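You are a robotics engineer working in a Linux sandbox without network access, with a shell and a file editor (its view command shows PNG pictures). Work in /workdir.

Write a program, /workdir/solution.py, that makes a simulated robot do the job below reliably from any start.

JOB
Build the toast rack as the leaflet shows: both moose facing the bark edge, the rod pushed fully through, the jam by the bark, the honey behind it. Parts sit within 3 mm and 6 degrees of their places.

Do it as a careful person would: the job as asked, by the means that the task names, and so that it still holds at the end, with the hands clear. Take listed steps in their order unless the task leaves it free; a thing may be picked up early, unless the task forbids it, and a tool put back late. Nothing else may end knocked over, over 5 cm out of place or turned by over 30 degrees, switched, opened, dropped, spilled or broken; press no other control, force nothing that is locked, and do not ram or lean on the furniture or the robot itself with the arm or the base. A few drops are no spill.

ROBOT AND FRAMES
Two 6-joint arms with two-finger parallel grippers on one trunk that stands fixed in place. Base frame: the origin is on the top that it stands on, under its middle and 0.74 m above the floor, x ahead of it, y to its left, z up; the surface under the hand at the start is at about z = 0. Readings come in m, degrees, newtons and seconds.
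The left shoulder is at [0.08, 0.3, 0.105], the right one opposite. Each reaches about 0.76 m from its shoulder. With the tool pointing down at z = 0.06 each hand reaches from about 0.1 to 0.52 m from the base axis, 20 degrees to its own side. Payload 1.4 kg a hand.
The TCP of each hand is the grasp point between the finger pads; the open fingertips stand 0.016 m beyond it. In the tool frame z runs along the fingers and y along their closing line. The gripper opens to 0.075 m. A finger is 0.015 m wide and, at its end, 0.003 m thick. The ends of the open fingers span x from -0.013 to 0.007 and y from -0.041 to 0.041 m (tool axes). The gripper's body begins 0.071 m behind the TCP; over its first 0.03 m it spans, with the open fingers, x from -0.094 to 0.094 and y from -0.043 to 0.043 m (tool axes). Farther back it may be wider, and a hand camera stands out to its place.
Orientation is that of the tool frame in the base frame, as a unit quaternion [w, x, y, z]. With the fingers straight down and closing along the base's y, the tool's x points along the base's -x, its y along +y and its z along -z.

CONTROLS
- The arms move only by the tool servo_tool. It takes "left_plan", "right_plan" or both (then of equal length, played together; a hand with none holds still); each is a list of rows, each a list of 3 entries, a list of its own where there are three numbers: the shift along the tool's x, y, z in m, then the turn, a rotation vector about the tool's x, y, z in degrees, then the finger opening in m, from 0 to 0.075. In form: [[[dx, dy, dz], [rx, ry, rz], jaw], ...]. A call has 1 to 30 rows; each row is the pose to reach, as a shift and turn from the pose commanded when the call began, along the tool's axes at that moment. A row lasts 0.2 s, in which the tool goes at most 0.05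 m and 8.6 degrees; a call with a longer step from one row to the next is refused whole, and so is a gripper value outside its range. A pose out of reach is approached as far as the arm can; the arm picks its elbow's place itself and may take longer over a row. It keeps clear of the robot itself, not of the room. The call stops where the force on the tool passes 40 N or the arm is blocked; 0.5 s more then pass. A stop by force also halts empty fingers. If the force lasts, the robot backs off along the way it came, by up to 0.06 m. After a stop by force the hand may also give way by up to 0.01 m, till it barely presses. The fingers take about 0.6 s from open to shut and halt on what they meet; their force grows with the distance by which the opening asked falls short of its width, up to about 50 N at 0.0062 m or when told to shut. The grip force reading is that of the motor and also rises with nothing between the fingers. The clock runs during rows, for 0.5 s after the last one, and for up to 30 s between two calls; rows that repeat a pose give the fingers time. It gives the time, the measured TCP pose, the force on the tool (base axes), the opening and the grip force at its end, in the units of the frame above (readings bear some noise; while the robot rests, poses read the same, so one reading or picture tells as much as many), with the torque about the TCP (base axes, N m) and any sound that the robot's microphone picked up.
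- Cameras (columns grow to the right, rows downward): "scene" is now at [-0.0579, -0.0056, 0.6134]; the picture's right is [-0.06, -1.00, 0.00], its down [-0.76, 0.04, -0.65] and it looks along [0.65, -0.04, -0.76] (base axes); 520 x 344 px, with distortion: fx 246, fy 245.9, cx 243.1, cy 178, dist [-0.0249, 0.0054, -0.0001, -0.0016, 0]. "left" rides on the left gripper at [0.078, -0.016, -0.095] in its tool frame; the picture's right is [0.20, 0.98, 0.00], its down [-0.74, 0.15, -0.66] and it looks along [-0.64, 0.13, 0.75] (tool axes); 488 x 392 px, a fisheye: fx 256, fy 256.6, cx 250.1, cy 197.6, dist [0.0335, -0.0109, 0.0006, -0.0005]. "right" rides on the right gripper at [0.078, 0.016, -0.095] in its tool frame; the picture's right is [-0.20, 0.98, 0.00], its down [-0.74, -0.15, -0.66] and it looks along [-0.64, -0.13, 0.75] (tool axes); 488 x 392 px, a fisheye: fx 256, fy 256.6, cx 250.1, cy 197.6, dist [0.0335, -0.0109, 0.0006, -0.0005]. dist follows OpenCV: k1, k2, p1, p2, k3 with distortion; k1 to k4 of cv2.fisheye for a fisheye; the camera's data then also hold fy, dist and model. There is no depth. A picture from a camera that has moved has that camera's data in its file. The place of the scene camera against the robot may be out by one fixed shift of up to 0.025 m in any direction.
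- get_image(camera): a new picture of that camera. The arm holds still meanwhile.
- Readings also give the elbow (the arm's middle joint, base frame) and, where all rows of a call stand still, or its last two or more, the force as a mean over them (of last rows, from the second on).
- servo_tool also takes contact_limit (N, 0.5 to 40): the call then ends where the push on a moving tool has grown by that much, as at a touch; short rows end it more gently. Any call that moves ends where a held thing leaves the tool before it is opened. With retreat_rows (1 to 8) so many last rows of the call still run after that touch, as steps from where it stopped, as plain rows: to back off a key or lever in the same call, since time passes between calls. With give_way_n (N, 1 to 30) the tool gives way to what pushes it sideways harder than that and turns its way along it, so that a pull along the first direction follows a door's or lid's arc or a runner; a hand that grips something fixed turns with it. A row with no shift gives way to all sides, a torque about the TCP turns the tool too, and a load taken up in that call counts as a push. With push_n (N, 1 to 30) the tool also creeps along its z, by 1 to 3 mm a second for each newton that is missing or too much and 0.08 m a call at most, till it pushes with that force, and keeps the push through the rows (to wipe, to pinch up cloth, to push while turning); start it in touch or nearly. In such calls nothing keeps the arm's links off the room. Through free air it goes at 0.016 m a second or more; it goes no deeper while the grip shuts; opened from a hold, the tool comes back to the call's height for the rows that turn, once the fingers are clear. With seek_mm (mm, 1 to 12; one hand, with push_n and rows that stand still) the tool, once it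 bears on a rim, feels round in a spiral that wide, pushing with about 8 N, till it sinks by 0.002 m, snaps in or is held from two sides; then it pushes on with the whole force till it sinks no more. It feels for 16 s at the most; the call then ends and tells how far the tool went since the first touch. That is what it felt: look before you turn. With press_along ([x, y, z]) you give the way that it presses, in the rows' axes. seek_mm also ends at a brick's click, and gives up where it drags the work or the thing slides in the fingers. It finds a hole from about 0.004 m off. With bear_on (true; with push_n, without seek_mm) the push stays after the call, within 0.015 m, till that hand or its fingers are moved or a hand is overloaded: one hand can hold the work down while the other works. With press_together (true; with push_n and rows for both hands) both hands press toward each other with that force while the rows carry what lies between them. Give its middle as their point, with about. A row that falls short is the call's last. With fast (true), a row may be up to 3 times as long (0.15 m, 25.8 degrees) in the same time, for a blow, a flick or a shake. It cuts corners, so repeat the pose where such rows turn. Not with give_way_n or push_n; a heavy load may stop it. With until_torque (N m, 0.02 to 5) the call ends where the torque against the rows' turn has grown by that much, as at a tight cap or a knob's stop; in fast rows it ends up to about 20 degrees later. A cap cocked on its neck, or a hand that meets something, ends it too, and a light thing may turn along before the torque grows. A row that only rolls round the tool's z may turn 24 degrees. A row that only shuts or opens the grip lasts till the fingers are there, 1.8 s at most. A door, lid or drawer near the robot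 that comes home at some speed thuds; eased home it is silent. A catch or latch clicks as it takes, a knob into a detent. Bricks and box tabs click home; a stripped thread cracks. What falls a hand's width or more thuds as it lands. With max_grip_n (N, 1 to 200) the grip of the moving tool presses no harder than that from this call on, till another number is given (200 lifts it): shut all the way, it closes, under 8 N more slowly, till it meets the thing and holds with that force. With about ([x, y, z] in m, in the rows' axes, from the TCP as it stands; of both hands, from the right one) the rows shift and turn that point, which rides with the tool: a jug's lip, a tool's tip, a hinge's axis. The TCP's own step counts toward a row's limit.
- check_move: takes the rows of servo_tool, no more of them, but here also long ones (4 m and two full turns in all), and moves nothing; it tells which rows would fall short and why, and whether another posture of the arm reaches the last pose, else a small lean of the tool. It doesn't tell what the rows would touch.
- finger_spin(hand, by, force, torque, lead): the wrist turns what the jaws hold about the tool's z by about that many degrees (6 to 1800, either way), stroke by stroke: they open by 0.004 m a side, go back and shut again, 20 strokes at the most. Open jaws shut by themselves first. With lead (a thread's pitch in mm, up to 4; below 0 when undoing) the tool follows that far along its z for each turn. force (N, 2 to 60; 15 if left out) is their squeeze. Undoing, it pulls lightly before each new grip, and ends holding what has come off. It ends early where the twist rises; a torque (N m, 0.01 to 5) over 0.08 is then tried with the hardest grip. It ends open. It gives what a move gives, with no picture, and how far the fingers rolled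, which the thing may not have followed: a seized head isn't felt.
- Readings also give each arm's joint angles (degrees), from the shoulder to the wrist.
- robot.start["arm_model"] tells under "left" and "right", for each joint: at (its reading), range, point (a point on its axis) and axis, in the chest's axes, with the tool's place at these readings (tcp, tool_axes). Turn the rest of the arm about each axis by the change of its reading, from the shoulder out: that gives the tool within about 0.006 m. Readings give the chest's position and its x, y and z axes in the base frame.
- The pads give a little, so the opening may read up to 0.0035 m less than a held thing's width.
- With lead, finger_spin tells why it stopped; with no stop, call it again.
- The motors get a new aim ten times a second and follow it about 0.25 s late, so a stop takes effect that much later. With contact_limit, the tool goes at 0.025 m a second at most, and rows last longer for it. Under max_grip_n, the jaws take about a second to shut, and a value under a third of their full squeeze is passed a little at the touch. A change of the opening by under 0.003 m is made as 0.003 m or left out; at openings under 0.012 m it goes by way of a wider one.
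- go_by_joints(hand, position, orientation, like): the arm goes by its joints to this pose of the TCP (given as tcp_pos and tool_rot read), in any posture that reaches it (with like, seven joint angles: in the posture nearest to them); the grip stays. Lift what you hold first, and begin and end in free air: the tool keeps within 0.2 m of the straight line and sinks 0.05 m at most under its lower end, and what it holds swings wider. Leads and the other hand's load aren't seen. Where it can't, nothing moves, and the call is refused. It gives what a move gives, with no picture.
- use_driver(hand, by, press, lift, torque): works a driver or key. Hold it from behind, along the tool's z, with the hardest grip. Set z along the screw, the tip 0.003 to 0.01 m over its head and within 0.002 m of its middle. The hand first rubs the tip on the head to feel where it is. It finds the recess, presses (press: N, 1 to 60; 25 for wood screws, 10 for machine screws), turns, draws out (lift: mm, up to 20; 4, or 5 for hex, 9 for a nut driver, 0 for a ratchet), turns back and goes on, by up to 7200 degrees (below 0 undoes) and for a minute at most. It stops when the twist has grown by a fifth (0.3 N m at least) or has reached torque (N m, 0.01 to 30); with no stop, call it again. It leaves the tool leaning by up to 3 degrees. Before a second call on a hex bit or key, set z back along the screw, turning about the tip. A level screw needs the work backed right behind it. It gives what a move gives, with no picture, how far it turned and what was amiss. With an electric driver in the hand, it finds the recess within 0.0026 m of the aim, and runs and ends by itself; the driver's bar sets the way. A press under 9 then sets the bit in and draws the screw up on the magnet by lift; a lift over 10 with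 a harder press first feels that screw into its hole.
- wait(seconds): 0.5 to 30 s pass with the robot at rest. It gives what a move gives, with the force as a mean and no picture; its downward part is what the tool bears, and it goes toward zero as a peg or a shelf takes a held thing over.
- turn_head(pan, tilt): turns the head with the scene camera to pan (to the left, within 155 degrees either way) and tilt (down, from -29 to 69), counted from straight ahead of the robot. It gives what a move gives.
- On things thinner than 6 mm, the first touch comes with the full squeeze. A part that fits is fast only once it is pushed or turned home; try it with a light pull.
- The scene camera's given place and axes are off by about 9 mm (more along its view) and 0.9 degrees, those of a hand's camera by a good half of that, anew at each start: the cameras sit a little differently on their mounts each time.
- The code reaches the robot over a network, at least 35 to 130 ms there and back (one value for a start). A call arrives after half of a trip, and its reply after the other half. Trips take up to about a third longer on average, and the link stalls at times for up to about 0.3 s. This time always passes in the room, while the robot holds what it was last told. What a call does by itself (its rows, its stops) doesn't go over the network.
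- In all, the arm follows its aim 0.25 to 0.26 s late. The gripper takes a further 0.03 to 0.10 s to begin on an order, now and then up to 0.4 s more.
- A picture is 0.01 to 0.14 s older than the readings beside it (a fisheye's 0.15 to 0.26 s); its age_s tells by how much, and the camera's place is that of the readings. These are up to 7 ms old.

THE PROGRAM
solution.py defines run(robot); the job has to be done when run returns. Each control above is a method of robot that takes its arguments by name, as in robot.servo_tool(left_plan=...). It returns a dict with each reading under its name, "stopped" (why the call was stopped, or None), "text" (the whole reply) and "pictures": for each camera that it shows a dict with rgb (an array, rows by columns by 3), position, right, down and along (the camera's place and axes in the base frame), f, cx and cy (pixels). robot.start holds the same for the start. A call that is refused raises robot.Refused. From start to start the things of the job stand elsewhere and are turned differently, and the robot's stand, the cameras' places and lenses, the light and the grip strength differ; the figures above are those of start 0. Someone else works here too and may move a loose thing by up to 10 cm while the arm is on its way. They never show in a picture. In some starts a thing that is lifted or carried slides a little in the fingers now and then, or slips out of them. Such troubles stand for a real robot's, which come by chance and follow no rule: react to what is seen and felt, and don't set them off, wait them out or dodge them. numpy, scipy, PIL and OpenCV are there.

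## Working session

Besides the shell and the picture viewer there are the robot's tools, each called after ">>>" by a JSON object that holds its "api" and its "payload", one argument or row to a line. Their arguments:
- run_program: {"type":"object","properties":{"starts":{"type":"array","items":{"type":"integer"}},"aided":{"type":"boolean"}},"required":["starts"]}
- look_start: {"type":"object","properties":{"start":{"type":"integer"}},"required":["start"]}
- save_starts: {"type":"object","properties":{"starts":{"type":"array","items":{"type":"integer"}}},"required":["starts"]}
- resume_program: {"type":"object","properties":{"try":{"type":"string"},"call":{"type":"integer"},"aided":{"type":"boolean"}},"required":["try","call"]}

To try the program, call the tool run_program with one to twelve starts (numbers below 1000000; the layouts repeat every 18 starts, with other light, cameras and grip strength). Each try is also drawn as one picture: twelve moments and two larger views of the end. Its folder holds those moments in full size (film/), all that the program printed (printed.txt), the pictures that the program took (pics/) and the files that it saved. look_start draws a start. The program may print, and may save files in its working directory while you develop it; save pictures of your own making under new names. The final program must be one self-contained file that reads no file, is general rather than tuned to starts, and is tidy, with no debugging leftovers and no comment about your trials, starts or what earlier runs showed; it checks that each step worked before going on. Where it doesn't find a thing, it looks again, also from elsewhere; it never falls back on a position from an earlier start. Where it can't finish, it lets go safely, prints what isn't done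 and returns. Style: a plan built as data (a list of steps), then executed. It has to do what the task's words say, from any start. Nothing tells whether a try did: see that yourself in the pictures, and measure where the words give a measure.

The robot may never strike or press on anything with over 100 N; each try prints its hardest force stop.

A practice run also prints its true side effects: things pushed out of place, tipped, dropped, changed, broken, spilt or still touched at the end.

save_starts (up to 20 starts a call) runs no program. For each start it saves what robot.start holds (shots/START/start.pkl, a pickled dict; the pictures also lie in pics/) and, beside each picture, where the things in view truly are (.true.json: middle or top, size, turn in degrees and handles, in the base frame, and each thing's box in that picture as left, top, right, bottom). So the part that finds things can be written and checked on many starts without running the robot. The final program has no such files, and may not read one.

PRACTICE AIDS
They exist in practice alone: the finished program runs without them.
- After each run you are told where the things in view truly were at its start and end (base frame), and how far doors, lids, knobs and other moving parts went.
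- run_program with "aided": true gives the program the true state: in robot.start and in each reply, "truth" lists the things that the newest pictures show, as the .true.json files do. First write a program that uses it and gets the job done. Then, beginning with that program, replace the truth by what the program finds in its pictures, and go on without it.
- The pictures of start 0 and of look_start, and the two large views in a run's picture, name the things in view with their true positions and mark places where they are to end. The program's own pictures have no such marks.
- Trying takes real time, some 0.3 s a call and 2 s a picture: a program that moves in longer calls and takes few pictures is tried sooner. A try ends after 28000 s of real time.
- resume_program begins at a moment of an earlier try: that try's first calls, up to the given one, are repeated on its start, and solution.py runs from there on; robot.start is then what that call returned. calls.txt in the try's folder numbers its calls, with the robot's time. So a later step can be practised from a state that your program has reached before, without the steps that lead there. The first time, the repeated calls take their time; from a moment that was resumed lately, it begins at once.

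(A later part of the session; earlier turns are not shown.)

```bash
cd /workdir; cat src/e_find.py; cat src/z_dev.py; cat x0.py
```

```text
# ---------------------------------------------------------------- searching

GRID = 3.0

# Where a part may be, the doubt about that in the axes of a pose in its frame, and a bonus for a likely place.
Guess = namedtuple("Guess", "place sigma bonus about", defaults=(0.0, np.eye(4)))


def sweep(belief, pictures, parts, attitudes, centre, extent):
    """Tries a group of shapes in each attitude all over a patch of the table; gives the best pose of each, best first."""
    margin = max(norm(apply(local, shape.corners), axis=1).max() for shape, local in parts) + 2 * GRID
    rim, half = int(margin / GRID), (np.broadcast_to(extent, 2) / GRID).astype(int)
    xs, ys = (centre[k] + GRID * np.arange(-half[k] - rim, half[k] + rim + 1) for k in (0, 1))
    floor = np.stack(np.meshgrid(xs, ys, [0.0], indexing="ij"), -1)[:, :, 0]
    scores = np.zeros((len(attitudes), *(2 * half + 1)), np.float32)
    rng = np.random.default_rng(0)
    for picture in pictures:
        camera = belief.camera(picture)
        back, eye = inv(camera), camera[:3, 3] - (*centre[:2], 0)
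        ground, layers = apply(back, floor).astype(np.float32), {}
        logs = np.where(picture.clear[..., None], cv2.GaussianBlur(picture.logs, (0, 0), 0.8), np.nan)
        maps = [logs @ mix for mix in TONES]

        def window(tone, cell):
            if (tone, cell[2]) not in layers:
                layers[tone, cell[2]] = sample(maps[tone], picture.project(ground + np.float32(back[:3, 2] * cell[2] * GRID)))
            return layers[tone, cell[2]][rim + cell[0]:, rim + cell[1]:][:scores.shape[1], :scores.shape[2]]

        for score, attitude in zip(scores, attitudes):
            for shape, local in parts:
                pose = attitude @ local
                outline = shape.outline(apply(inv(pose), [eye])[0])
                outline = subset(outline, rng.permutation(len(outline.points))[:max(35, 120 // len(parts))])
                inner, outer = (np.round(apply(pose, outline.points + outline.outward * depth) / GRID).astype(int)
                                for depth in (-GRID, GRID))
                for tone, a, b in zip(outline.tones, inner, outer):
                    score += np.fmin(np.fmax(window(tone, a) - window(tone, b), 0), 1) / len(inner) / len(parts)
    found = []
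    for score, attitude in zip(scores, attitudes):
        i, j = np.unravel_index(score.argmax(), score.shape)
        found.append((score[i, j], shift(xs[rim + i], ys[rim + j]) @ attitude))
    return sorted(found, key=lambda entry: -entry[0])


def likeness(belief, picture, shape, but=()):
    """At half size: how like a shape's colour the picture is where no known thing explains that, and how far known things are."""
    camera = belief.camera(picture)
    logs, clear = picture.logs[::2, ::2], picture.clear[::2, ::2] > 0
    rays = picture.rays(np.stack(np.indices(clear.shape)[::-1], -1) * 2.0) @ camera[:3, :3].T
    depths, alike = (column.reshape(clear.shape) for column in belief.sight(camera[:3, 3], rays.reshape(-1, 3), {shape.colour}, but))
    ground = camera[:3, 3] - rays * camera[2, 3] / np.minimum(rays[..., 2:], -1e-3)
    table = clear & (depths > 1000) & (np.abs(ground[..., 0] - 310) < 220) & (np.abs(ground[..., 1] - camera[1, 3]) < 450)
    tones = (logs - np.median(logs[table if table.sum() > 300 else clear], 0)) @ TONES.T
    like = tones[..., shape.colour] - (1.2 if isinstance(shape, Jar) else 0.75)
    if shape.colour != GREEN:
        like = np.minimum(like, 0.6 - tones[..., GREEN])
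    return np.clip(like / 0.4, -1, 1).astype(np.float32) * (clear & ~alike), depths.astype(np.float32)


def coloured_spots(belief, pictures, shape):
    """Places on the table where a shape's colour shows, the largest first."""
    spots = []
    for picture in pictures:
        like, camera = likeness(belief, picture, shape)[0], belief.camera(picture)
        _, _, stats, middles = cv2.connectedComponentsWithStats((cv2.blur(like, (2, 2)) > 0.2).astype(np.uint8))
        for area, middle in zip(stats[1:, cv2.CC_STAT_AREA] * 4, middles[1:] * 2):
            ray = camera[:3, :3] @ picture.rays(middle)
            length = (25 - camera[2, 3]) / min(ray[2], -0.01)
            if 0 < length < 650:
                spots.append((area * (length / picture.focal[0]) ** 2, camera[:3, 3] + ray * length))
    places = []
    for area, place in sorted(spots, key=lambda spot: -spot[0]):
        if area > 40 and 80 < place[0] < 560 and all(norm(place - other) > 35 for other in places):
            places.append(place)
    return places


def jar_guesses(belief, pictures, name, near):
    """Likely places of a jar that stands, leans or lies near a point."""
    standing = [shift(z=24.5 + z) for z in (0, 10, BLOCK_HEIGHT - WELL_DEPTH, BLOCK_HEIGHT)]
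    leaning = [shift(z=z) @ turn("z", yaw) @ turn("x", 18) for yaw in range(0, 360, 30) for z in (30, 50)]
    tipped = [shift(z=z) @ turn("z", yaw) @ turn("x", tilt) for yaw in range(0, 360, 20) for tilt in (42, 66) for z in (32, 52)]
    lying = [shift(z=21.5 + z) @ turn("z", yaw) @ turn("x", 90) for yaw in range(0, 360, 15) for z in (0, 10, 30)]
    for attitudes, degrees, bonus in ((standing, (1, 1), 0.04), (leaning, (5, 5), 0), (tipped, (7, 7), -0.02), (lying, (1.5, 6), 0)):
        for _, guess in sweep(belief, pictures, [(JARS[name], np.eye(4))], attitudes, near, 45)[:2]:
            yield Guess(Place(None, guess), spread(2.5, (*degrees, 0.1)), bonus)


def lid_contrast(belief, pictures, name):
    """How much more like a lid the believed top of a jar looks than its foot."""
    seam, pose, contrasts = JARS[name].seam, belief.pose(name), []
    bands = np.array([np.insert(RING * 21, 2, z, 1) for z in (20.5, -20.5)])
    for picture in pictures:
        camera = belief.camera(picture)
        ways, pixels = apply(pose, bands) - camera[:3, 3], picture.project(apply(inv(camera) @ pose, bands))
        depths = belief.sight(camera[:3, 3], unit(ways).reshape(-1, 3), set(), but=[name])[0].reshape(2, -1)
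        facing = ((unit(ways) @ pose[:3, :2]) * RING).sum(-1) < -0.3
        shown = (facing & (depths > norm(ways, axis=-1)) & picture.within(picture.clear, pixels)).all(0)
        lid, foot = picture.tone(seam.tones[:len(RING)], pixels)
        contrasts += list((foot - lid)[shown] * seam.outward[0, 2])
    return np.median(contrasts or [0])


def pose_score(belief, pictures, name):
    """A function that tells how well poses of a part cover its colour and follow its edges in the pictures."""
    shape, flat = PARTS[name], isinstance(PARTS[name], Prism)
    core = core_of(shape)
    rim, ways = (np.insert(column, 1, 0, 1) for column in along(shape.polygon, 9.0)) if flat else (core, core * 0 + (0, 0, 1))
    scenes = [(picture, belief.camera(picture), *likeness(belief, picture, shape, but=[name])) for picture in pictures]

    def score(poses, blur):
        total, weights = np.zeros((2, len(poses)))
        for picture, camera, like, depths in scenes:
            seen = (inv(camera) @ poses).astype(np.float32)
            across = seen[:, None, :3, 1] if flat else unit(seen[:, None, :3, 3])
            outward = np.cross(across, np.float32(ways) @ seen[:, :3, :3].swapaxes(1, 2)) * (3.5 if flat else 8)
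            edge, middle = (apply(seen, points).astype(np.float32) for points in (rim, core))
            tone = np.where(picture.clear, cv2.GaussianBlur(picture.logs @ TONES[shape.colour], (0, 0), blur * 1.5), np.nan)
            inner, *outer = (sample(tone, picture.project(edge + outward * side)) for side in ((-1, 1) if flat else (0, -1, 1)))
            contrast = np.nan_to_num(np.clip(inner - np.max(outer, 0), -0.3, 0.8))
            cover = sample(cv2.GaussianBlur(np.maximum(like, 0.4 * like), (0, 0), blur), picture.project(middle) / 2)
            shown = lambda points: sample(depths, picture.project(points) / 2) > norm(points, axis=-1) - 4
            facing = np.abs((unit(seen[:, :3, 3]) * seen[:, :3, 1 if flat else 2]).sum(1))
            weight = 0.85 * facing + 0.15 if flat else np.sqrt(np.maximum(1 - facing ** 2, 0))
            total += ((cover * shown(middle)).mean(1) / 4 + (contrast * shown(edge)).mean(1)) * weight / len(scenes)
            weights += weight / len(scenes)
        return total / (weights + 0.05) ** 0.6
    return score


def core_of(shape):
    """Points that fill the middle plane of a panel, or lie along the axis of a round part."""
    core = np.mgrid[-39:40:7, :1, -11:120:7].reshape(3, -1).T if isinstance(shape, Prism) else np.outer(np.arange(-21, 170, 5), (0, 0, 1))
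    return core[shape.distance(core) < -1]


def climb(score, poses, shape, sigma, about):
    """Improves the best of many poses by ever smaller random steps about a point; gives the best that differ, with their scores."""
    rng, core = np.random.default_rng(0), core_of(shape)
    scores = np.concatenate([score(some, 2.5) for some in np.array_split(poses, len(poses) // 2000 + 1)])
    for step, count in zip(np.geomspace(1, 0.08, 18), np.linspace(60, 12, 18).astype(int)):
        twists = rng.normal(size=(count, 24, 6)) * sigma * step * (np.arange(24) > 0)[:, None]
        trials = poses[np.argsort(-scores)[:count], None] @ about @ from_twist(twists.reshape(-1, 6)).reshape(count, 24, 4, 4) @ inv(about)
        scores = score(trials.reshape(-1, 4, 4), max(2.5 * step, 0.6)).reshape(count, -1)
        poses, scores = trials[np.arange(count), scores.argmax(1)], scores.max(1)
    found = []
    for k in np.argsort(-scores):
        if all(norm(apply(poses[k], core)[:, None] - apply(other, core), axis=-1).min(1).max() > 8 for _, other in found):
            found.append((scores[k], poses[k]))
    return found[:2]


def free_search(belief, suits, shape, near):
    """Poses of a panel or the rod near a point that score well and cut through nothing: lying, upright or any way."""
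    rng, count = np.random.default_rng(0), 16000
    cells = np.moveaxis(np.mgrid[-200:200:4, -200:200:4, -20:160:4], 0, -1) + near * (1, 1, 0)
    room, core = belief.distance(cells), core_of(shape)
    centre, found = shift(*core.mean(0)), []

    def score(poses, blur):
        index = np.clip(np.round((apply(poses, core) - cells[0, 0, 0]) / 4).astype(int), 0, np.subtract(room.shape, 1))
        return suits(poses, blur) + np.clip((room[tuple(np.moveaxis(index, -1, 0))] + 1) / 6, -1, 0).mean(1)

    families = [(turn("x", 90), 4, (3, 40)), (frame(belief.pose("block")[:3, :3]), 10, (30, 90)),
                (turn("z", rng.uniform(0, 180, count)), 10, (20, 55)), (np.eye(4), 90, (10, 80))]
    for attitude, degrees, heights in families:
        places = near * (1, 1, 0) + rng.uniform((-45, -45, heights[0]), (45, 45, heights[1]), (count, 3))
        spins = turn("y", rng.uniform(0, 360, count)) @ turn("z", rng.choice((0, 180), count))
        poses = frame(origin=places) @ attitude @ from_twist(rng.normal(size=(count, 6)) * spread(0, degrees)) @ spins @ inv(centre)
        found += climb(score, poses, shape, spread(7, 12), centre)
    return sorted(found, key=lambda entry: -entry[0])


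def flat_guesses(belief, pictures, name, near):
    """Likely places of a panel or the rod near a point: loose, or in a hole, where a panel may lean."""
    shape, suits = PARTS[name], pose_score(belief, pictures, name)
    found = free_search(belief, suits, shape, near)
    if shape is ROD:
        found += [(score, pose @ shift(z=ROD_LENGTH) @ turn("x", 180)) for score, pose in found]
        holes = [rod_at(depth) for depth in range(20, 175, 8)]
    else:
        holes = [Place(parent, hole @ turn("z", flip) @ turn("x", lean)) for flip in (0, 180) for lean in (0, -4, 4, -8, 8)
                 for parent, row in (("block", SLOTS), *((board, SEATS) for board in PACKING)) for hole in row]
    for score, pose in found:
        yield Guess(Place(None, pose), spread(2.5, (3, 3, 0.1 if shape is ROD else 3)), (score - found[0][0]) / 2)
    poses = np.array([belief.pose(hole.parent) @ hole.local for hole in holes])
    scores = suits(poses, 1.0) * (norm((apply(poses, [shape.middle])[:, 0] - near)[:, :2], axis=1) < 90)
    for k in np.argsort(-scores)[:4]:
        if scores[k] > max(0.7 * found[0][0], 0):
            yield Guess(holes[k], spread((0.7, 0.7, 4), (1, 1, 0.5)) if shape is ROD else spread((0.7, 0.7, 1), (2, 1, 0.5)), 0.04)


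def held_guesses(belief, pictures, name):
    """Likely places of a part in a hand: as it was, or slid and swung between the fingers."""
    shape, hand, local = PARTS[name], belief.things[name].parent, belief.things[name].local
    yield Guess(Place(hand, local), spread((4, 0.4, 4), (0.4, 6, 0.4)), 0.05, inv(local))
    others = turn("y", np.arange(-90, 91, 20)) @ local
    if name not in JARS:
        x, z, angle = np.random.default_rng(0).uniform((-90, -90, -150), (90, 90, 150), (40000, 3)).T
        others = shift(z=8) @ turn("y", angle) @ shift(x, 0, z - 8) @ local
        others = belief.pose(hand) @ others[shape.distance(apply(inv(others), [(0, 0, 8)])[:, 0]) < 6]
        found = climb(pose_score(belief, pictures, name), others, shape, spread((4, 0, 4), (0, 7, 0)), frame(local[:3, :3].T, shape.middle))
        others = [inv(belief.pose(hand)) @ pose for _, pose in found]
    for other in others:
        yield Guess(Place(hand, other), spread((4, 0.4, 4), (0.4, 6, 0.4)), 0.0, inv(other))


# ================================================================ DEV ONLY
import pickle as _pk, time as _time, traceback as _tb, zlib as _z
np.set_printoptions(precision=1, suppress=True, linewidth=200)
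FORCE_CORNER = 0; DROPS = {}; UNTIL = None
_LOG = []; _EV = []; _JOB = []; _T0 = _time.process_time(); _ARM = []
class _Rec:
    def __init__(s, robot): s._r = robot; s.start = robot.start; s.Refused = robot.Refused; _LOG.append(('start', {}, robot.start))
    def __getattr__(s, name):
        def call(**k):
            r = getattr(s._r, name)(**k); _LOG.append((name, k, r))
            if r.get('stopped') or any('out of reach' in a for a in r): note('STOP', (r.get('stopped') or '')[15:75], [a for a in r if 'reach' in a])
            return r
        return call
def note(*a):
    t = ' '.join(str(np.round(x, 2)) if isinstance(x, float) else str(x) for x in a); _EV.append(dict(kind='note', n=len(_LOG) - 1, text=t))
_print = print
def print(*a): note(*a); _print(len(_LOG) - 1, *a)
say = print
_pi = Picture.__init__
def _pinit(s, *a): _pi(s, *a); s.n = len(_LOG) - 1
Picture.__init__ = _pinit
_fo = fit_outline; _last = {}
def fit_outline(picture, shape, pose, cov, visible, guess=None):
    f = _fo(picture, shape, pose, cov, visible, guess); now = pose @ from_twist(f.twist)
    o = visible(picture.outline(shape, now), f.twist); d = dict(fit=tuple(f), pose=now, maha=f.twist @ np.linalg.solve(cov, f.twist), sd=np.sqrt(np.diag(cov)))
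    if len(o.points):
        px, n = picture.trace(o, now); off, found = picture.edges(px, n, o.tones, 2.0); d.update(px=px.astype('f4'), off=off.astype('f4'), found=found)
    _last.clear(); _last.update(d); return f
_ob = Belief.observe
def _observe(s, picture, name, *a, **k):
    ok = _ob(s, picture, name, *a, **k); _EV.append(dict(_last, kind='fit', n=len(_LOG) - 1, pic=picture.n, hand=picture.hand, name=name, ok=ok, joints=picture.joints, gap=picture.gaps, trial=s is not _JOB[0].belief,
        poses={t: s.pose(t) for t in [name, *HANDS]})); return ok
Belief.observe = _observe
def _state(j):
    b = j.belief; shapes = {id(v): k for k, v in globals().items() if isinstance(v, Solid)}
    th = {n: (t.parent, t.local, n if n in JARS else shapes.get(id(t.shape)), t.rows) for n, t in b.things.items()}
    keep = {k: v for k, v in j.__dict__.items() if k not in ('robot', 'arms', 'belief', 'album', 'reply', 'rng', 'grip')}
    g = getattr(j, 'grip', None)
    return _pk.loads(_pk.dumps(dict(things=th, cov=b.cov, errors=b.errors, joints=b.joints, attrs=keep, grip=g and (*g[:4], g.place and tuple(g.place)), start={k: _START[0][k] for k in ('arm_model', 'chest position')})))
def _dump(j, tag): _pk.dump(_state(j), open(f'cp_{tag}_{len(_LOG) - 1}.pkl', 'wb'))
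_fl = Finder.fit_loose
def _fit_loose(j, name, near):
    cv = j.close_views; pictures = cv(near, 3, distance=(200, 380)); j.close_views = lambda *a, **k: pictures
    e = dict(kind='loose', n=len(_LOG) - 1, name=name, near=near, pics=[(p.n, p.hand, p.joints, p.gaps) for p in pictures]); del j.close_views; e['state'] = _state(j); _EV.append(e)
    j.close_views = lambda *a, **k: pictures
    try: e['ok'] = _fl(j, name, near)
    finally: del j.close_views
    e['pose'] = j.belief.pose(name) if e['ok'] else None
    note('loose', name, near, e['ok'], *([j.belief.middle(name), e['pose'][:3, 1], e['pose'][:3, 2], j.belief.things[name].parent] if e['ok'] else [])); return e['ok']
Finder.fit_loose = _fit_loose
def _save():
    job = _JOB[0] if _JOB else None
    state = dict(errors=job.belief.errors, poses={t: job.belief.pose(t) for t in job.belief.things}) if job else {}
    _pk.dump(dict(log=_LOG, ev=_EV, state=state), open('log.pkl', 'wb')); _print('cpu', round(_time.process_time() - _T0), 'calls', len(_LOG), 'time', round(max(e[2].get('time', 0) for e in _LOG)))
_START = []; _bi = Builder.__init__
def _binit(j, robot):
    _JOB.append(j)
    if '_CP' not in globals(): _START.append(robot.start); return _bi(j, robot)
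    S = _pk.loads(_CP); _START.append(S['start']); j.stroke = []; j.last_seen = {}; j.missing = set(); j.calibrated = set(HANDS); j.surveyed = set(HANDS); S['attrs'].pop('floor', 0)
    j.__dict__.update(S['attrs']); j.robot = robot; j.album = deque(maxlen=20); j.rng = np.random.default_rng(0)
    g = S.get('grip'); j.misgrips = deque(maxlen=6); j.grip = g and Grip(*g[:3], g[3] if len(g) > 4 else 32.0, g[-1] and Place(*g[-1]))
    j.arms = {h: Arm(S['start'], h) for h in HANDS}; b = j.belief = Belief(j.arms); b.cov, b.errors, b.joints = S['cov'], S['errors'], S['joints']
    b.things = {n: Thing(p, l, JARS.get(s) or globals().get(s or ''), r) for n, (p, l, s, r) in S['things'].items()}; j.missing |= PARTS.keys() - b.things.keys(); j.moved = True; j.rest()
Builder.__init__ = _binit
class _Halt(Exception): pass
def _wrap(number, step):
    def action(j, *a):
        n = len(_LOG); _ARM[:] = [number]; step.action(j, *a)
        if len(_LOG) > n: _dump(j, f'step{number}')
        if number == UNTIL: raise _Halt
    return step._replace(action=action)
PLAN = [_wrap(*e) for e in enumerate(PLAN)]
_lw = Handler.lower; _lowered = []
def _lower(j, hand, place, aside, corner):
    name = j.held[hand]
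    if FORCE_CORNER and name not in JARS and not corner: corner = j.free_corner(hand, place, 0)
    _lw(j, hand, place, aside, corner)
Handler.lower = _lower
_rec = Builder.recover
def _recover(j, t): _dump(j, 'trouble'); _rec(j, t)
Builder.recover = _recover
_fw = Motion.follow
def _follow(j, hand, joints, **options):
    """DROPS: step number -> share of the carry after which the fingers let go."""
    import sys
    if j.held[hand] and _ARM and _ARM[0] in DROPS and sys._getframe(1).f_code.co_name == 'travel':
        k = max(1, int(len(joints) * DROPS.pop(_ARM[0]))); name, j.held[hand] = j.held[hand], None
        _fw(j, hand, joints[:k]); j.set_gap(hand, j.gap[hand] + 14); j.robot.wait(seconds=1.0); j.set_gap(hand, 0.0); j.held[hand] = name; say('DROP', name, j.belief.middle(name)); j.read(j.reply)
    return _fw(j, hand, joints, **options)
Motion.follow = _follow
_run = run
def run(robot):
    try: (globals().get('experiment') or _run)(_Rec(robot))
    except _Halt: pass
    except Exception: _print(_tb.format_exc()[-1500:])
    finally: _save()
```

```bash
cd /workdir; md5sum solution.py; cp solution.py final_v1.py; ls runs/033_start68 | grep -v '^cp_'
```

```text
e6d1bcf48e37d05d50cfc302da6774c8  solution.py
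calls.txt
film
film.png
log.pkl
pics
printed.txt
solution.py
```

>>> {"api": "run_program", "payload": {
  "starts": [80,81,82,83,84,85,86,87,88,89,90,91]
}}

```text
start 80: the program ran to its end; ended at 642 s after 410 calls; force stops 0; side effects: none; picture: runs/035_start80/film.png
truly, at the start (base frame, m): slotted maple block middle [0.347, 0.022, 0.017], turned -93.0 degrees; moose end panel middle [0.34, 0.348, 0.065], turned -90.0 degrees; small fir divider middle [0.323, -0.201, 0.058], turned -86.0 degrees; medium fir divider middle [0.408, -0.195, 0.068], turned -86.0 degrees; tall fir divider middle [0.425, 0.232, 0.078], turned -90.0 degrees; medium fir divider middle [0.415, -0.311, 0.068], turned -86.0 degrees; small fir divider middle [0.331, -0.316, 0.058], turned -86.0 degrees; moose end panel middle [0.34, 0.232, 0.065], turned -90.0 degrees; brass tie rod middle [0.228, -0.265, 0.027], turned -86.0 degrees; mini honey jar middle [0.17, 0.143, 0.025], turned 77.0 degrees; moose parts board middle [0.335, 0.29, 0.013], turned -90.0 degrees; fir parts board middle [0.322, -0.259, 0.014], turned -86.0 degrees; leaflet middle [0.598, 0.026, 0.133], turned -87.0 degrees; cracker pack middle [0.28, -0.637, 0.011], turned -88.0 degrees; marshmallow pack middle [0.18, -0.653, 0.012], turned -94.0 degrees
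truly, at the end (base frame, m): slotted maple block middle [0.347, 0.022, 0.017], turned -93.0 degrees; moose end panel middle [0.35, 0.065, 0.073], turned -3.0 degrees; small fir divider middle [0.343, -0.065, 0.066], turned 177.0 degrees; medium fir divider middle [0.345, -0.039, 0.076], turned 177.0 degrees; tall fir divider middle [0.346, -0.013, 0.086], turned 177.0 degrees; medium fir divider middle [0.347, 0.013, 0.076], turned -3.0 degrees; small fir divider middle [0.349, 0.038, 0.066], turned -3.0 degrees; moose end panel middle [0.341, -0.091, 0.073], turned -3.0 degrees; brass tie rod middle [0.346, -0.019, 0.044], turned -93.0 degrees; mini jam jar middle [0.324, 0.121, 0.045], turned 168.0 degrees; mini honey jar middle [0.383, 0.117, 0.045], turned 140.0 degrees; fir parts board middle [0.322, -0.259, 0.014], turned -86.0 degrees; moose parts board middle [0.335, 0.29, 0.013], turned -90.0 degrees; cracker pack middle [0.28, -0.637, 0.011], turned -88.0 degrees; marshmallow pack middle [0.18, -0.653, 0.012], turned -94.0 degrees; milk chocolate middle [0.095, -0.655, 0.008], turned -87.0 degrees
truly, parts that move: brown pizza box left back ear turns from 90 (shut) to 0 (open) degrees: 0 at the start, 0 to 0 on the way, 0 at the end
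The toast rack is built.

start 81: the program ran to its end; ended at 648 s after 403 calls; force stops 0; side effects: none; picture: runs/035_start81/film.png
truly, at the start (base frame, m): slotted maple block middle [0.339, 0.203, 0.017], turned -97.0 degrees; moose end panel middle [0.327, 0.557, 0.065], turned -93.0 degrees; small fir divider middle [0.355, -0.02, 0.058], turned -92.0 degrees; medium fir divider middle [0.44, -0.023, 0.068], turned -92.0 degrees; tall fir divider middle [0.405, 0.436, 0.078], turned -93.0 degrees; medium fir divider middle [0.436, -0.139, 0.068], turned -92.0 degrees; small fir divider middle [0.351, -0.135, 0.058], turned -92.0 degrees; moose end panel middle [0.32, 0.441, 0.065], turned -93.0 degrees; brass tie rod middle [0.254, -0.073, 0.027], turned -92.0 degrees; mini jam jar middle [0.195, 0.64, 0.029], turned -146.0 degrees; mini honey jar middle [0.202, 0.415, 0.035], turned 132.0 degrees; moose parts board middle [0.319, 0.499, 0.013], turned -93.0 degrees; cracker pack middle [0.28, -0.437, 0.011], turned -88.0 degrees; fir parts board middle [0.348, -0.077, 0.014], turned -92.0 degrees; marshmallow pack middle [0.18, -0.453, 0.012], turned -94.0 degrees; brown pizza box left lid wing middle [0.383, -0.562, 0.002], turned to 0.0 degrees (shut 90.0, open 0.0)
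truly, at the end (base frame, m): slotted maple block middle [0.339, 0.203, 0.017], turned -97.0 degrees; moose end panel middle [0.326, 0.091, 0.073], turned -7.0 degrees; small fir divider middle [0.343, 0.219, 0.066], turned -7.0 degrees; medium fir divider middle [0.34, 0.194, 0.076], turned -7.0 degrees; tall fir divider middle [0.336, 0.168, 0.086], turned 173.0 degrees; medium fir divider middle [0.333, 0.142, 0.076], turned -7.0 degrees; small fir divider middle [0.33, 0.116, 0.066], turned -7.0 degrees; moose end panel middle [0.346, 0.245, 0.073], turned -7.0 degrees; brass tie rod middle [0.336, 0.162, 0.044], turned -97.0 degrees; mini jam jar middle [0.324, 0.304, 0.045], turned -172.0 degrees; mini honey jar middle [0.381, 0.296, 0.045], turned 118.0 degrees; cracker pack middle [0.28, -0.437, 0.011], turned -88.0 degrees; marshmallow pack middle [0.18, -0.453, 0.012], turned -94.0 degrees; moose parts board middle [0.319, 0.499, 0.013], turned -93.0 degrees; brown pizza box left back ear middle [0.276, -0.552, 0.002], turned to 0.0 degrees (shut 90.0, open 0.0); milk chocolate middle [0.095, -0.455, 0.008], turned -87.0 degrees
truly, parts that move: brown pizza box left lid wing turns from 90 (shut) to 0 (open) degrees: 0 at the start, 0 to 0 on the way, 0 at the end; brown pizza box lid turns from 90 (shut) to 0 (open) degrees: 0 at the start, 0 to 0 on the way, 0 at the end; brown pizza box lid flap turns from 90 (shut) to 0 (open) degrees: 0 at the start, 0 to 0 on the way, 0 at the end; brown pizza box left back ear turns from 90 (shut) to 0 (open) degrees: 0 at the start, 0 to 0 on the way, 0 at the end; brown pizza box left side turns from 90 (shut) to 0 (open) degrees: 0 at the start, 0 to 0 on the way, 0 at the end
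The toast rack is built.

start 82: the program ran to its end; ended at 725 s after 469 calls; force stops 0; side effects: none; picture: runs/035_start82/film.png
truly, at the start (base frame, m): slotted maple block middle [0.343, 0.008, 0.017], turned -72.0 degrees; moose end panel middle [0.357, 0.348, 0.065], turned -91.0 degrees; small fir divider middle [0.353, -0.216, 0.058], turned -88.0 degrees; medium fir divider middle [0.438, -0.213, 0.068], turned -88.0 degrees; tall fir divider middle [0.439, 0.23, 0.078], turned -91.0 degrees; medium fir divider middle [0.442, -0.329, 0.068], turned -88.0 degrees; small fir divider middle [0.358, -0.332, 0.058], turned -88.0 degrees; moose end panel middle [0.354, 0.232, 0.065], turned -91.0 degrees; brass tie rod middle [0.256, -0.278, 0.027], turned -88.0 degrees; mini jam jar middle [0.157, 0.266, 0.025], turned -161.0 degrees; mini honey jar middle [0.273, 0.407, 0.035], turned -129.0 degrees; fir parts board middle [0.35, -0.274, 0.014], turned -88.0 degrees; moose parts board middle [0.351, 0.291, 0.013], turned -91.0 degrees; leaflet middle [0.599, 0.009, 0.133], turned -88.0 degrees; cracker pack middle [0.28, -0.637, 0.011], turned -88.0 degrees; marshmallow pack middle [0.18, -0.653, 0.012], turned -94.0 degrees
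truly, at the end (base frame, m): slotted maple block middle [0.343, 0.008, 0.017], turned -72.0 degrees; moose end panel middle [0.331, 0.048, 0.073], turned 18.0 degrees; small fir divider middle [0.371, -0.075, 0.066], turned -162.0 degrees; medium fir divider middle [0.363, -0.05, 0.076], turned -162.0 degrees; tall fir divider middle [0.355, -0.025, 0.086], turned -162.0 degrees; medium fir divider middle [0.347, 0.0, 0.076], turned 18.0 degrees; small fir divider middle [0.339, 0.024, 0.066], turned 18.0 degrees; moose end panel middle [0.379, -0.099, 0.073], turned 18.0 degrees; brass tie rod middle [0.357, -0.031, 0.044], turned -72.0 degrees; mini jam jar middle [0.286, 0.092, 0.045], turned -113.0 degrees; mini honey jar middle [0.341, 0.11, 0.045], turned -121.0 degrees; moose parts board middle [0.351, 0.291, 0.013], turned -91.0 degrees; fir parts board middle [0.35, -0.274, 0.014], turned -88.0 degrees; cracker pack middle [0.28, -0.637, 0.011], turned -88.0 degrees; marshmallow pack middle [0.18, -0.653, 0.012], turned -94.0 degrees; milk chocolate middle [0.095, -0.655, 0.008], turned -87.0 degrees
The toast rack is built.

start 83: the program ran to its end; ended at 717 s after 451 calls; force stops 0; side effects: none; picture: runs/035_start83/film.png
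truly, at the start (base frame, m): slotted maple block middle [0.315, 0.115, 0.017], turned -90.0 degrees; moose end panel middle [0.33, 0.454, 0.065], turned -89.0 degrees; small fir divider middle [0.332, -0.11, 0.058], turned -83.0 degrees; medium fir divider middle [0.416, -0.1, 0.068], turned -83.0 degrees; tall fir divider middle [0.417, 0.34, 0.078], turned -89.0 degrees; medium fir divider middle [0.43, -0.215, 0.068], turned -83.0 degrees; small fir divider middle [0.346, -0.225, 0.058], turned -83.0 degrees; moose end panel middle [0.332, 0.338, 0.065], turned -89.0 degrees; brass tie rod middle [0.24, -0.179, 0.027], turned -83.0 degrees; mini jam jar middle [0.212, 0.242, 0.025], turned 87.0 degrees; moose parts board middle [0.326, 0.396, 0.013], turned -89.0 degrees; fir parts board middle [0.334, -0.168, 0.014], turned -83.0 degrees; cracker pack middle [0.28, -0.537, 0.011], turned -88.0 degrees; brown pizza box left lid wing middle [0.383, -0.662, 0.002], turned to 0.0 degrees (shut 90.0, open 0.0); brown pizza box left back ear middle [0.276, -0.652, 0.002], turned to 0.0 degrees (shut 90.0, open 0.0); leaflet middle [0.609, 0.074, 0.133], turned -93.0 degrees
truly, at the end (base frame, m): slotted maple block middle [0.315, 0.115, 0.017], turned -90.0 degrees; moose end panel middle [0.315, 0.002, 0.073], turned 0.0 degrees; small fir divider middle [0.316, 0.132, 0.066], turned 0.0 degrees; medium fir divider middle [0.316, 0.106, 0.076], turned 0.0 degrees; tall fir divider middle [0.316, 0.08, 0.086], turned 180.0 degrees; medium fir divider middle [0.316, 0.054, 0.076], turned 0.0 degrees; small fir divider middle [0.315, 0.028, 0.066], turned 180.0 degrees; moose end panel middle [0.317, 0.157, 0.073], turned -1.0 degrees; brass tie rod middle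 [0.316, 0.074, 0.044], turned -90.0 degrees; mini jam jar middle [0.287, 0.212, 0.045], turned 138.0 degrees; mini honey jar middle [0.346, 0.213, 0.045], turned 116.0 degrees; moose parts board middle [0.326, 0.396, 0.013], turned -89.0 degrees; cracker pack middle [0.28, -0.537, 0.011], turned -88.0 degrees; marshmallow pack middle [0.18, -0.553, 0.012], turned -94.0 degrees; fir parts board middle [0.334, -0.168, 0.014], turned -83.0 degrees; milk chocolate middle [0.095, -0.555, 0.008], turned -87.0 degrees
truly, parts that move: brown pizza box left lid wing turns from 90 (shut) to 0 (open) degrees: 0 at the start, 0 to 0 on the way, 0 at the end; brown pizza box left back ear turns from 90 (shut) to 0 (open) degrees: 0 at the start, 0 to 0 on the way, 0 at the end; brown pizza box left side turns from 90 (shut) to 0 (open) degrees: 0 at the start, 0 to 0 on the way, 0 at the end
The toast rack is built.

start 84: the program ran to its end; ended at 648 s after 419 calls; force stops 0; side effects: none; picture: runs/035_start84/film.png
truly, at the start (base frame, m): slotted maple block middle [0.336, 0.046, 0.017], turned -94.0 degrees; moose end panel middle [0.34, 0.398, 0.065], turned -90.0 degrees; small fir divider middle [0.34, -0.164, 0.058], turned -90.0 degrees; medium fir divider middle [0.425, -0.164, 0.068], turned -90.0 degrees; tall fir divider middle [0.425, 0.282, 0.078], turned -90.0 degrees; medium fir divider middle [0.425, -0.28, 0.068], turned -90.0 degrees; small fir divider middle [0.34, -0.28, 0.058], turned -90.0 degrees; moose end panel middle [0.34, 0.282, 0.065], turned -90.0 degrees; brass tie rod middle [0.241, -0.222, 0.027], turned -90.0 degrees; mini jam jar middle [0.146, 0.177, 0.025], turned 58.0 degrees; mini honey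 jar middle [0.46, 0.187, 0.025], turned 160.0 degrees; moose parts board middle [0.335, 0.34, 0.013], turned -90.0 degrees; fir parts board middle [0.335, -0.222, 0.014], turned -90.0 degrees; leaflet middle [0.615, 0.052, 0.133], turned -92.0 degrees; cracker pack middle [0.28, -0.587, 0.011], turned -88.0 degrees; marshmallow pack middle [0.18, -0.603, 0.012], turned -94.0 degrees
truly, at the end (base frame, m): slotted maple block middle [0.336, 0.046, 0.017], turned -94.0 degrees; moose end panel middle [0.34, 0.088, 0.073], turned -4.0 degrees; small fir divider middle [0.331, -0.041, 0.066], turned 176.0 degrees; medium fir divider middle [0.333, -0.015, 0.076], turned 176.0 degrees; tall fir divider middle [0.335, 0.011, 0.086], turned -4.0 degrees; medium fir divider middle [0.337, 0.037, 0.076], turned 176.0 degrees; small fir divider middle [0.339, 0.063, 0.066], turned 176.0 degrees; moose end panel middle [0.329, -0.067, 0.073], turned -4.0 degrees; brass tie rod middle [0.334, 0.005, 0.044], turned -94.0 degrees; mini jam jar middle [0.315, 0.145, 0.045], turned 113.0 degrees; mini honey jar middle [0.373, 0.141, 0.045], turned -84.0 degrees; moose parts board middle [0.335, 0.34, 0.013], turned -90.0 degrees; fir parts board middle [0.335, -0.222, 0.014], turned -90.0 degrees; cracker pack middle [0.28, -0.587, 0.011], turned -88.0 degrees; marshmallow pack middle [0.18, -0.603, 0.012], turned -94.0 degrees; milk chocolate middle [0.095, -0.605, 0.008], turned -87.0 degrees
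The toast rack is built.

start 85: the program ran to its end; ended at 744 s after 479 calls; force stops 0; side effects: none; picture: runs/035_start85/film.png
truly, at the start (base frame, m): slotted maple block middle [0.332, 0.011, 0.017], turned -64.0 degrees; moose end panel middle [0.34, 0.351, 0.065], turned -90.0 degrees; small fir divider middle [0.33, -0.216, 0.058], turned -86.0 degrees; medium fir divider middle [0.415, -0.21, 0.068], turned -86.0 degrees; tall fir divider middle [0.426, 0.235, 0.078], turned -90.0 degrees; medium fir divider middle [0.422, -0.326, 0.068], turned -86.0 degrees; small fir divider middle [0.337, -0.331, 0.058], turned -86.0 degrees; moose end panel middle [0.341, 0.235, 0.065], turned -90.0 degrees; brass tie rod middle [0.235, -0.28, 0.027], turned -86.0 degrees; mini jam jar middle [0.264, 0.204, 0.035], turned -145.0 degrees; mini honey jar middle [0.383, 0.31, 0.035], turned -177.0 degrees; moose parts board middle [0.336, 0.293, 0.013], turned -90.0 degrees; fir parts board middle [0.329, -0.274, 0.014], turned -86.0 degrees; leaflet middle [0.6, 0.004, 0.133], turned -95.0 degrees; cracker pack middle [0.28, -0.637, 0.011], turned -88.0 degrees; marshmallow pack middle [0.18, -0.653, 0.012], turned -94.0 degrees
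truly, at the end (base frame, m): slotted maple block middle [0.331, 0.013, 0.017], turned -64.0 degrees; moose end panel middle [0.314, 0.052, 0.073], turned 26.0 degrees; small fir divider middle [0.37, -0.065, 0.066], turned -154.0 degrees; medium fir divider middle [0.359, -0.041, 0.076], turned -155.0 degrees; tall fir divider middle [0.348, -0.018, 0.086], turned -154.0 degrees; medium fir divider middle [0.336, 0.006, 0.076], turned 26.0 degrees; small fir divider middle [0.325, 0.029, 0.066], turned 26.0 degrees; moose end panel middle [0.381, -0.088, 0.073], turned 26.0 degrees; brass tie rod middle [0.35, -0.023, 0.044], turned -64.0 degrees; mini jam jar middle [0.263, 0.088, 0.045], turned -60.0 degrees; mini honey jar middle [0.315, 0.114, 0.045], turned 158.0 degrees; moose parts board middle [0.336, 0.293, 0.013], turned -90.0 degrees; fir parts board middle [0.329, -0.274, 0.014], turned -86.0 degrees; cracker pack middle [0.28, -0.637, 0.011], turned -88.0 degrees; marshmallow pack middle [0.18, -0.653, 0.012], turned -94.0 degrees; milk chocolate middle [0.095, -0.655, 0.008], turned -87.0 degrees
Setback at 'thread the rod through the panels': the rod caught on a panel
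The toast rack is built.

start 86: the program ran to its end; ended at 626 s after 403 calls; force stops 0; side effects: none; picture: runs/035_start86/film.png
truly, at the start (base frame, m): slotted maple block middle [0.338, 0.009, 0.017], turned -88.0 degrees; moose end panel middle [0.34, 0.348, 0.065], turned -90.0 degrees; small fir divider middle [0.342, -0.211, 0.058], turned -90.0 degrees; medium fir divider middle [0.427, -0.21, 0.068], turned -90.0 degrees; tall fir divider middle [0.425, 0.232, 0.078], turned -90.0 degrees; medium fir divider middle [0.427, -0.326, 0.068], turned -90.0 degrees; small fir divider middle [0.342, -0.327, 0.058], turned -90.0 degrees; moose end panel middle [0.34, 0.232, 0.065], turned -90.0 degrees; brass tie rod middle [0.243, -0.269, 0.027], turned -90.0 degrees; mini jam jar middle [0.265, 0.391, 0.035], turned -41.0 degrees; mini honey jar middle [0.209, 0.074, 0.025], turned 106.0 degrees; moose parts board middle [0.335, 0.29, 0.013], turned -90.0 degrees; fir parts board middle [0.337, -0.269, 0.014], turned -90.0 degrees; leaflet middle [0.611, -0.012, 0.133], turned -90.0 degrees; cracker pack middle [0.28, -0.637, 0.011], turned -88.0 degrees; marshmallow pack middle [0.18, -0.653, 0.012], turned -94.0 degrees
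truly, at the end (base frame, m): slotted maple block middle [0.338, 0.009, 0.017], turned -88.0 degrees; moose end panel middle [0.338, 0.052, 0.073], turned 2.0 degrees; small fir divider middle [0.343, -0.078, 0.066], turned -178.0 degrees; medium fir divider middle [0.342, -0.052, 0.076], turned -178.0 degrees; tall fir divider middle [0.341, -0.026, 0.086], turned -178.0 degrees; medium fir divider middle [0.34, 0.0, 0.076], turned 2.0 degrees; small fir divider middle [0.339, 0.025, 0.066], turned 2.0 degrees; moose end panel middle [0.343, -0.104, 0.073], turned 2.0 degrees; brass tie rod middle [0.341, -0.032, 0.044], turned -88.0 degrees; mini jam jar middle [0.307, 0.105, 0.045], turned -123.0 degrees; mini honey jar middle [0.365, 0.108, 0.045], turned -152.0 degrees; fir parts board middle [0.337, -0.269, 0.014], turned -90.0 degrees; moose parts board middle [0.335, 0.29, 0.013], turned -90.0 degrees; cracker pack middle [0.28, -0.637, 0.011], turned -88.0 degrees; marshmallow pack middle [0.18, -0.653, 0.012], turned -94.0 degrees; milk chocolate middle [0.095, -0.655, 0.008], turned -87.0 degrees
The toast rack is built.

start 87: the program ran to its end; ended at 670 s after 439 calls; force stops 0; side effects: none; picture: runs/035_start87/film.png
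truly, at the start (base frame, m): slotted maple block middle [0.306, 0.121, 0.017], turned -87.0 degrees; moose end panel middle [0.34, 0.448, 0.065], turned -90.0 degrees; small fir divider middle [0.324, -0.11, 0.058], turned -100.0 degrees; medium fir divider middle [0.408, -0.124, 0.068], turned -100.0 degrees; tall fir divider middle [0.425, 0.332, 0.078], turned -90.0 degrees; medium fir divider middle [0.388, -0.239, 0.068], turned -100.0 degrees; small fir divider middle [0.305, -0.224, 0.058], turned -100.0 degrees; moose end panel middle [0.34, 0.332, 0.065], turned -90.0 degrees; brass tie rod middle [0.216, -0.151, 0.027], turned -100.0 degrees; mini jam jar middle [0.36, 0.538, 0.025], turned -35.0 degrees; mini honey jar middle [0.458, 0.158, 0.025], turned 33.0 degrees; moose parts board middle [0.335, 0.39, 0.013], turned -90.0 degrees; fir parts board middle [0.309, -0.166, 0.014], turned -100.0 degrees; cracker pack middle [0.28, -0.537, 0.011], turned -88.0 degrees; leaflet middle [0.614, 0.075, 0.133], turned -92.0 degrees; marshmallow pack middle [0.18, -0.553, 0.012], turned -94.0 degrees
truly, at the end (base frame, m): slotted maple block middle [0.306, 0.121, 0.017], turned -87.0 degrees; moose end panel middle [0.312, 0.008, 0.073], turned 3.0 degrees; small fir divider middle [0.306, 0.137, 0.066], turned 2.0 degrees; medium fir divider middle [0.31, 0.059, 0.076], turned -177.0 degrees; tall fir divider middle [0.309, 0.085, 0.086], turned -177.0 degrees; medium fir divider middle [0.308, 0.111, 0.076], turned -177.0 degrees; small fir divider middle [0.311, 0.033, 0.066], turned -177.0 degrees; moose end panel middle [0.306, 0.163, 0.073], turned 3.0 degrees; brass tie rod middle [0.309, 0.079, 0.044], turned -87.0 degrees; mini jam jar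 middle [0.273, 0.217, 0.045], turned 79.0 degrees; mini honey jar middle [0.332, 0.219, 0.045], turned -54.0 degrees; moose parts board middle [0.335, 0.39, 0.013], turned -90.0 degrees; cracker pack middle [0.28, -0.537, 0.011], turned -88.0 degrees; marshmallow pack middle [0.18, -0.553, 0.012], turned -94.0 degrees; fir parts board middle [0.309, -0.166, 0.014], turned -100.0 degrees; milk chocolate middle [0.095, -0.555, 0.008], turned -87.0 degrees
truly, parts that move: brown pizza box left lid wing turns from 90 (shut) to 0 (open) degrees: 0 at the start, 0 to 0 on the way, 0 at the end; brown pizza box left back ear turns from 90 (shut) to 0 (open) degrees: 0 at the start, 0 to 0 on the way, 0 at the end; brown pizza box left side turns from 90 (shut) to 0 (open) degrees: 0 at the start, 0 to 0 on the way, 0 at the end
The toast rack is built.

start 88: the program ran to its end; ended at 671 s after 447 calls; force stops 0; side effects: none; picture: runs/035_start88/film.png
truly, at the start (base frame, m): slotted maple block middle [0.338, 0.009, 0.017], turned -84.0 degrees; moose end panel middle [0.349, 0.337, 0.065], turned -90.0 degrees; small fir divider middle [0.329, -0.215, 0.058], turned -88.0 degrees; medium fir divider middle [0.414, -0.211, 0.068], turned -88.0 degrees; tall fir divider middle [0.435, 0.221, 0.078], turned -90.0 degrees; medium fir divider middle [0.419, -0.327, 0.068], turned -88.0 degrees; small fir divider middle [0.334, -0.331, 0.058], turned -88.0 degrees; moose end panel middle [0.35, 0.221, 0.065], turned -90.0 degrees; brass tie rod middle [0.233, -0.277, 0.027], turned -88.0 degrees; mini jam jar middle [0.298, 0.361, 0.035], turned 76.0 degrees; mini honey jar middle [0.172, 0.194, 0.022], turned -96.0 degrees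; moose parts board middle [0.345, 0.279, 0.013], turned -90.0 degrees; fir parts board middle [0.327, -0.273, 0.014], turned -88.0 degrees; leaflet middle [0.605, 0.007, 0.133], turned -90.0 degrees; cracker pack middle [0.28, -0.637, 0.011], turned -88.0 degrees; marshmallow pack middle [0.18, -0.653, 0.012], turned -94.0 degrees
truly, at the end (base frame, m): slotted maple block middle [0.338, 0.009, 0.017], turned -84.0 degrees; moose end panel middle [0.335, 0.051, 0.073], turned 6.0 degrees; small fir divider middle [0.348, -0.078, 0.066], turned -174.0 degrees; medium fir divider middle [0.345, -0.052, 0.076], turned -174.0 degrees; tall fir divider middle [0.343, -0.026, 0.086], turned 6.0 degrees; medium fir divider middle [0.34, 0.0, 0.076], turned 6.0 degrees; small fir divider middle [0.338, 0.025, 0.066], turned 5.0 degrees; moose end panel middle [0.35, -0.104, 0.073], turned 6.0 degrees; brass tie rod middle [0.343, -0.032, 0.044], turned -84.0 degrees; mini jam jar middle [0.301, 0.102, 0.045], turned 1.0 degrees; mini honey jar middle [0.359, 0.109, 0.045], turned 101.0 degrees; moose parts board middle [0.345, 0.279, 0.013], turned -90.0 degrees; fir parts board middle [0.327, -0.273, 0.014], turned -88.0 degrees; cracker pack middle [0.28, -0.637, 0.011], turned -88.0 degrees; marshmallow pack middle [0.18, -0.653, 0.012], turned -94.0 degrees; milk chocolate middle [0.095, -0.655, 0.008], turned -87.0 degrees
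Setback at 'set the honey into the well behind it': the fingers missed the honey
The toast rack is built.

start 89: the program ran to its end; ended at 691 s after 442 calls; force stops 0; side effects: none; picture: runs/035_start89/film.png
truly, at the start (base frame, m): slotted maple block middle [0.303, 0.013, 0.017], turned -92.0 degrees; moose end panel middle [0.338, 0.357, 0.065], turned -90.0 degrees; small fir divider middle [0.336, -0.209, 0.058], turned -96.0 degrees; medium fir divider middle [0.421, -0.219, 0.068], turned -96.0 degrees; tall fir divider middle [0.422, 0.241, 0.078], turned -90.0 degrees; medium fir divider middle [0.408, -0.334, 0.068], turned -96.0 degrees; small fir divider middle [0.323, -0.325, 0.058], turned -96.0 degrees; moose end panel middle [0.337, 0.241, 0.065], turned -90.0 degrees; brass tie rod middle [0.231, -0.256, 0.027], turned -96.0 degrees; mini jam jar middle [0.479, 0.292, 0.025], turned 141.0 degrees; mini honey jar middle [0.455, 0.014, 0.025], turned 64.0 degrees; moose parts board middle [0.333, 0.299, 0.013], turned -90.0 degrees; fir parts board middle [0.325, -0.267, 0.014], turned -96.0 degrees; leaflet middle [0.6, -0.003, 0.133], turned -90.0 degrees; cracker pack middle [0.28, -0.637, 0.011], turned -88.0 degrees
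truly, at the end (base frame, m): slotted maple block middle [0.303, 0.013, 0.017], turned -92.0 degrees; moose end panel middle [0.306, 0.056, 0.073], turned -2.0 degrees; small fir divider middle [0.302, -0.074, 0.066], turned 178.0 degrees; medium fir divider middle [0.303, -0.048, 0.076], turned 178.0 degrees; tall fir divider middle [0.303, -0.022, 0.086], turned 178.0 degrees; medium fir divider middle [0.304, 0.004, 0.076], turned 178.0 degrees; small fir divider middle [0.305, 0.03, 0.066], turned -2.0 degrees; moose end panel middle [0.301, -0.1, 0.073], turned -2.0 degrees; brass tie rod middle [0.303, -0.028, 0.044], turned -92.0 degrees; mini jam jar middle [0.278, 0.112, 0.045], turned 87.0 degrees; mini honey jar middle [0.337, 0.11, 0.045], turned 89.0 degrees; fir parts board middle [0.325, -0.267, 0.014], turned -96.0 degrees; moose parts board middle [0.333, 0.299, 0.013], turned -90.0 degrees; cracker pack middle [0.28, -0.637, 0.011], turned -88.0 degrees; marshmallow pack middle [0.18, -0.653, 0.012], turned -94.0 degrees; milk chocolate middle [0.095, -0.655, 0.008], turned -87.0 degrees
truly, parts that move: brown pizza box left lid wing turns from 90 (shut) to 0 (open) degrees: 0 at the start, 0 to 0 on the way, 0 at the end
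The toast rack is built.

start 90: the program ran to its end; ended at 586 s after 390 calls; force stops 0; side effects: none; picture: runs/035_start90/film.png
truly, at the start (base frame, m): slotted maple block middle [0.34, -0.002, 0.017], turned -85.0 degrees; moose end panel middle [0.346, 0.351, 0.065], turned -87.0 degrees; small fir divider middle [0.34, -0.219, 0.058], turned -86.0 degrees; medium fir divider middle [0.425, -0.214, 0.068], turned -86.0 degrees; tall fir divider middle [0.437, 0.24, 0.078], turned -87.0 degrees; medium fir divider middle [0.432, -0.33, 0.068], turned -86.0 degrees; small fir divider middle [0.347, -0.335, 0.058], turned -86.0 degrees; moose end panel middle [0.352, 0.236, 0.065], turned -87.0 degrees; brass tie rod middle [0.244, -0.284, 0.027], turned -86.0 degrees; mini jam jar middle [0.177, 0.186, 0.025], turned -101.0 degrees; mini honey jar middle [0.299, 0.381, 0.035], turned -130.0 degrees; moose parts board middle [0.344, 0.293, 0.013], turned -87.0 degrees; fir parts board middle [0.339, -0.278, 0.014], turned -86.0 degrees; leaflet middle [0.597, 0.001, 0.133], turned -91.0 degrees; cracker pack middle [0.28, -0.637, 0.011], turned -88.0 degrees; marshmallow pack middle [0.18, -0.653, 0.012], turned -94.0 degrees
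truly, at the end (base frame, m): slotted maple block middle [0.34, -0.002, 0.017], turned -85.0 degrees; moose end panel middle [0.337, 0.04, 0.073], turned 5.0 degrees; small fir divider middle [0.348, -0.089, 0.066], turned -175.0 degrees; medium fir divider middle [0.346, -0.063, 0.076], turned -175.0 degrees; tall fir divider middle [0.344, -0.038, 0.086], turned 5.0 degrees; medium fir divider middle [0.342, -0.012, 0.076], turned 5.0 degrees; small fir divider middle [0.34, 0.014, 0.066], turned 5.0 degrees; moose end panel middle [0.35, -0.115, 0.073], turned 5.0 degrees; brass tie rod middle [0.344, -0.043, 0.044], turned -85.0 degrees; mini jam jar middle [0.303, 0.092, 0.045], turned -25.0 degrees; mini honey jar middle [0.362, 0.098, 0.045], turned -174.0 degrees; moose parts board middle [0.344, 0.293, 0.013], turned -87.0 degrees; fir parts board middle [0.339, -0.278, 0.014], turned -86.0 degrees; cracker pack middle [0.28, -0.637, 0.011], turned -88.0 degrees; marshmallow pack middle [0.18, -0.653, 0.012], turned -94.0 degrees; milk chocolate middle [0.095, -0.655, 0.008], turned -87.0 degrees
The toast rack is built.

start 91: the program ran to its end; ended at 678 s after 418 calls; force stops 0; side effects: none; picture: runs/035_start91/film.png
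truly, at the start (base frame, m): slotted maple block middle [0.275, 0.168, 0.017], turned -97.0 degrees; moose end panel middle [0.29, 0.498, 0.065], turned -90.0 degrees; small fir divider middle [0.271, -0.069, 0.058], turned -96.0 degrees; medium fir divider middle [0.356, -0.078, 0.068], turned -96.0 degrees; tall fir divider middle [0.375, 0.382, 0.078], turned -90.0 degrees; medium fir divider middle [0.344, -0.193, 0.068], turned -96.0 degrees; small fir divider middle [0.259, -0.184, 0.058], turned -96.0 degrees; moose end panel middle [0.29, 0.382, 0.065], turned -90.0 degrees; brass tie rod middle [0.166, -0.116, 0.027], turned -96.0 degrees; mini jam jar middle [0.222, 0.419, 0.035], turned 60.0 degrees; mini honey jar middle [0.434, 0.419, 0.029], turned -171.0 degrees; moose parts board middle [0.285, 0.44, 0.013], turned -90.0 degrees; fir parts board middle [0.26, -0.126, 0.014], turned -96.0 degrees; cracker pack middle [0.23, -0.487, 0.011], turned -88.0 degrees; brown pizza box left lid wing middle [0.333, -0.612, 0.002], turned to 0.0 degrees (shut 90.0, open 0.0); marshmallow pack middle [0.13, -0.503, 0.012], turned -94.0 degrees
truly, at the end (base frame, m): slotted maple block middle [0.275, 0.168, 0.017], turned -97.0 degrees; moose end panel middle [0.262, 0.056, 0.073], turned -7.0 degrees; small fir divider middle [0.279, 0.185, 0.066], turned -7.0 degrees; medium fir divider middle [0.269, 0.107, 0.076], turned -7.0 degrees; tall fir divider middle [0.272, 0.133, 0.086], turned 173.0 degrees; medium fir divider middle [0.276, 0.159, 0.076], turned 173.0 degrees; small fir divider middle [0.266, 0.082, 0.066], turned 173.0 degrees; moose end panel middle [0.281, 0.211, 0.073], turned -7.0 degrees; brass tie rod middle [0.271, 0.127, 0.044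], turned -97.0 degrees; mini jam jar middle [0.259, 0.268, 0.045], turned -7.0 degrees; mini honey jar middle [0.317, 0.261, 0.045], turned -165.0 degrees; moose parts board middle [0.285, 0.44, 0.013], turned -90.0 degrees; cracker pack middle [0.23, -0.487, 0.011], turned -88.0 degrees; marshmallow pack middle [0.13, -0.503, 0.012], turned -94.0 degrees; brown pizza box left back ear middle [0.226, -0.602, 0.002], turned to 0.0 degrees (shut 90.0, open 0.0); fir parts board middle [0.26, -0.126, 0.014], turned -96.0 degrees
truly, parts that move: brown pizza box left lid wing turns from 90 (shut) to 0 (open) degrees: 0 at the start, 0 to 0 on the way, 0 at the end; brown pizza box left back ear turns from 90 (shut) to 0 (open) degrees: 0 at the start, 0 to 0 on the way, 0 at the end
Setback at 'set a medium fir into slot 3': the right hand found no clear way
The toast rack is built.
```

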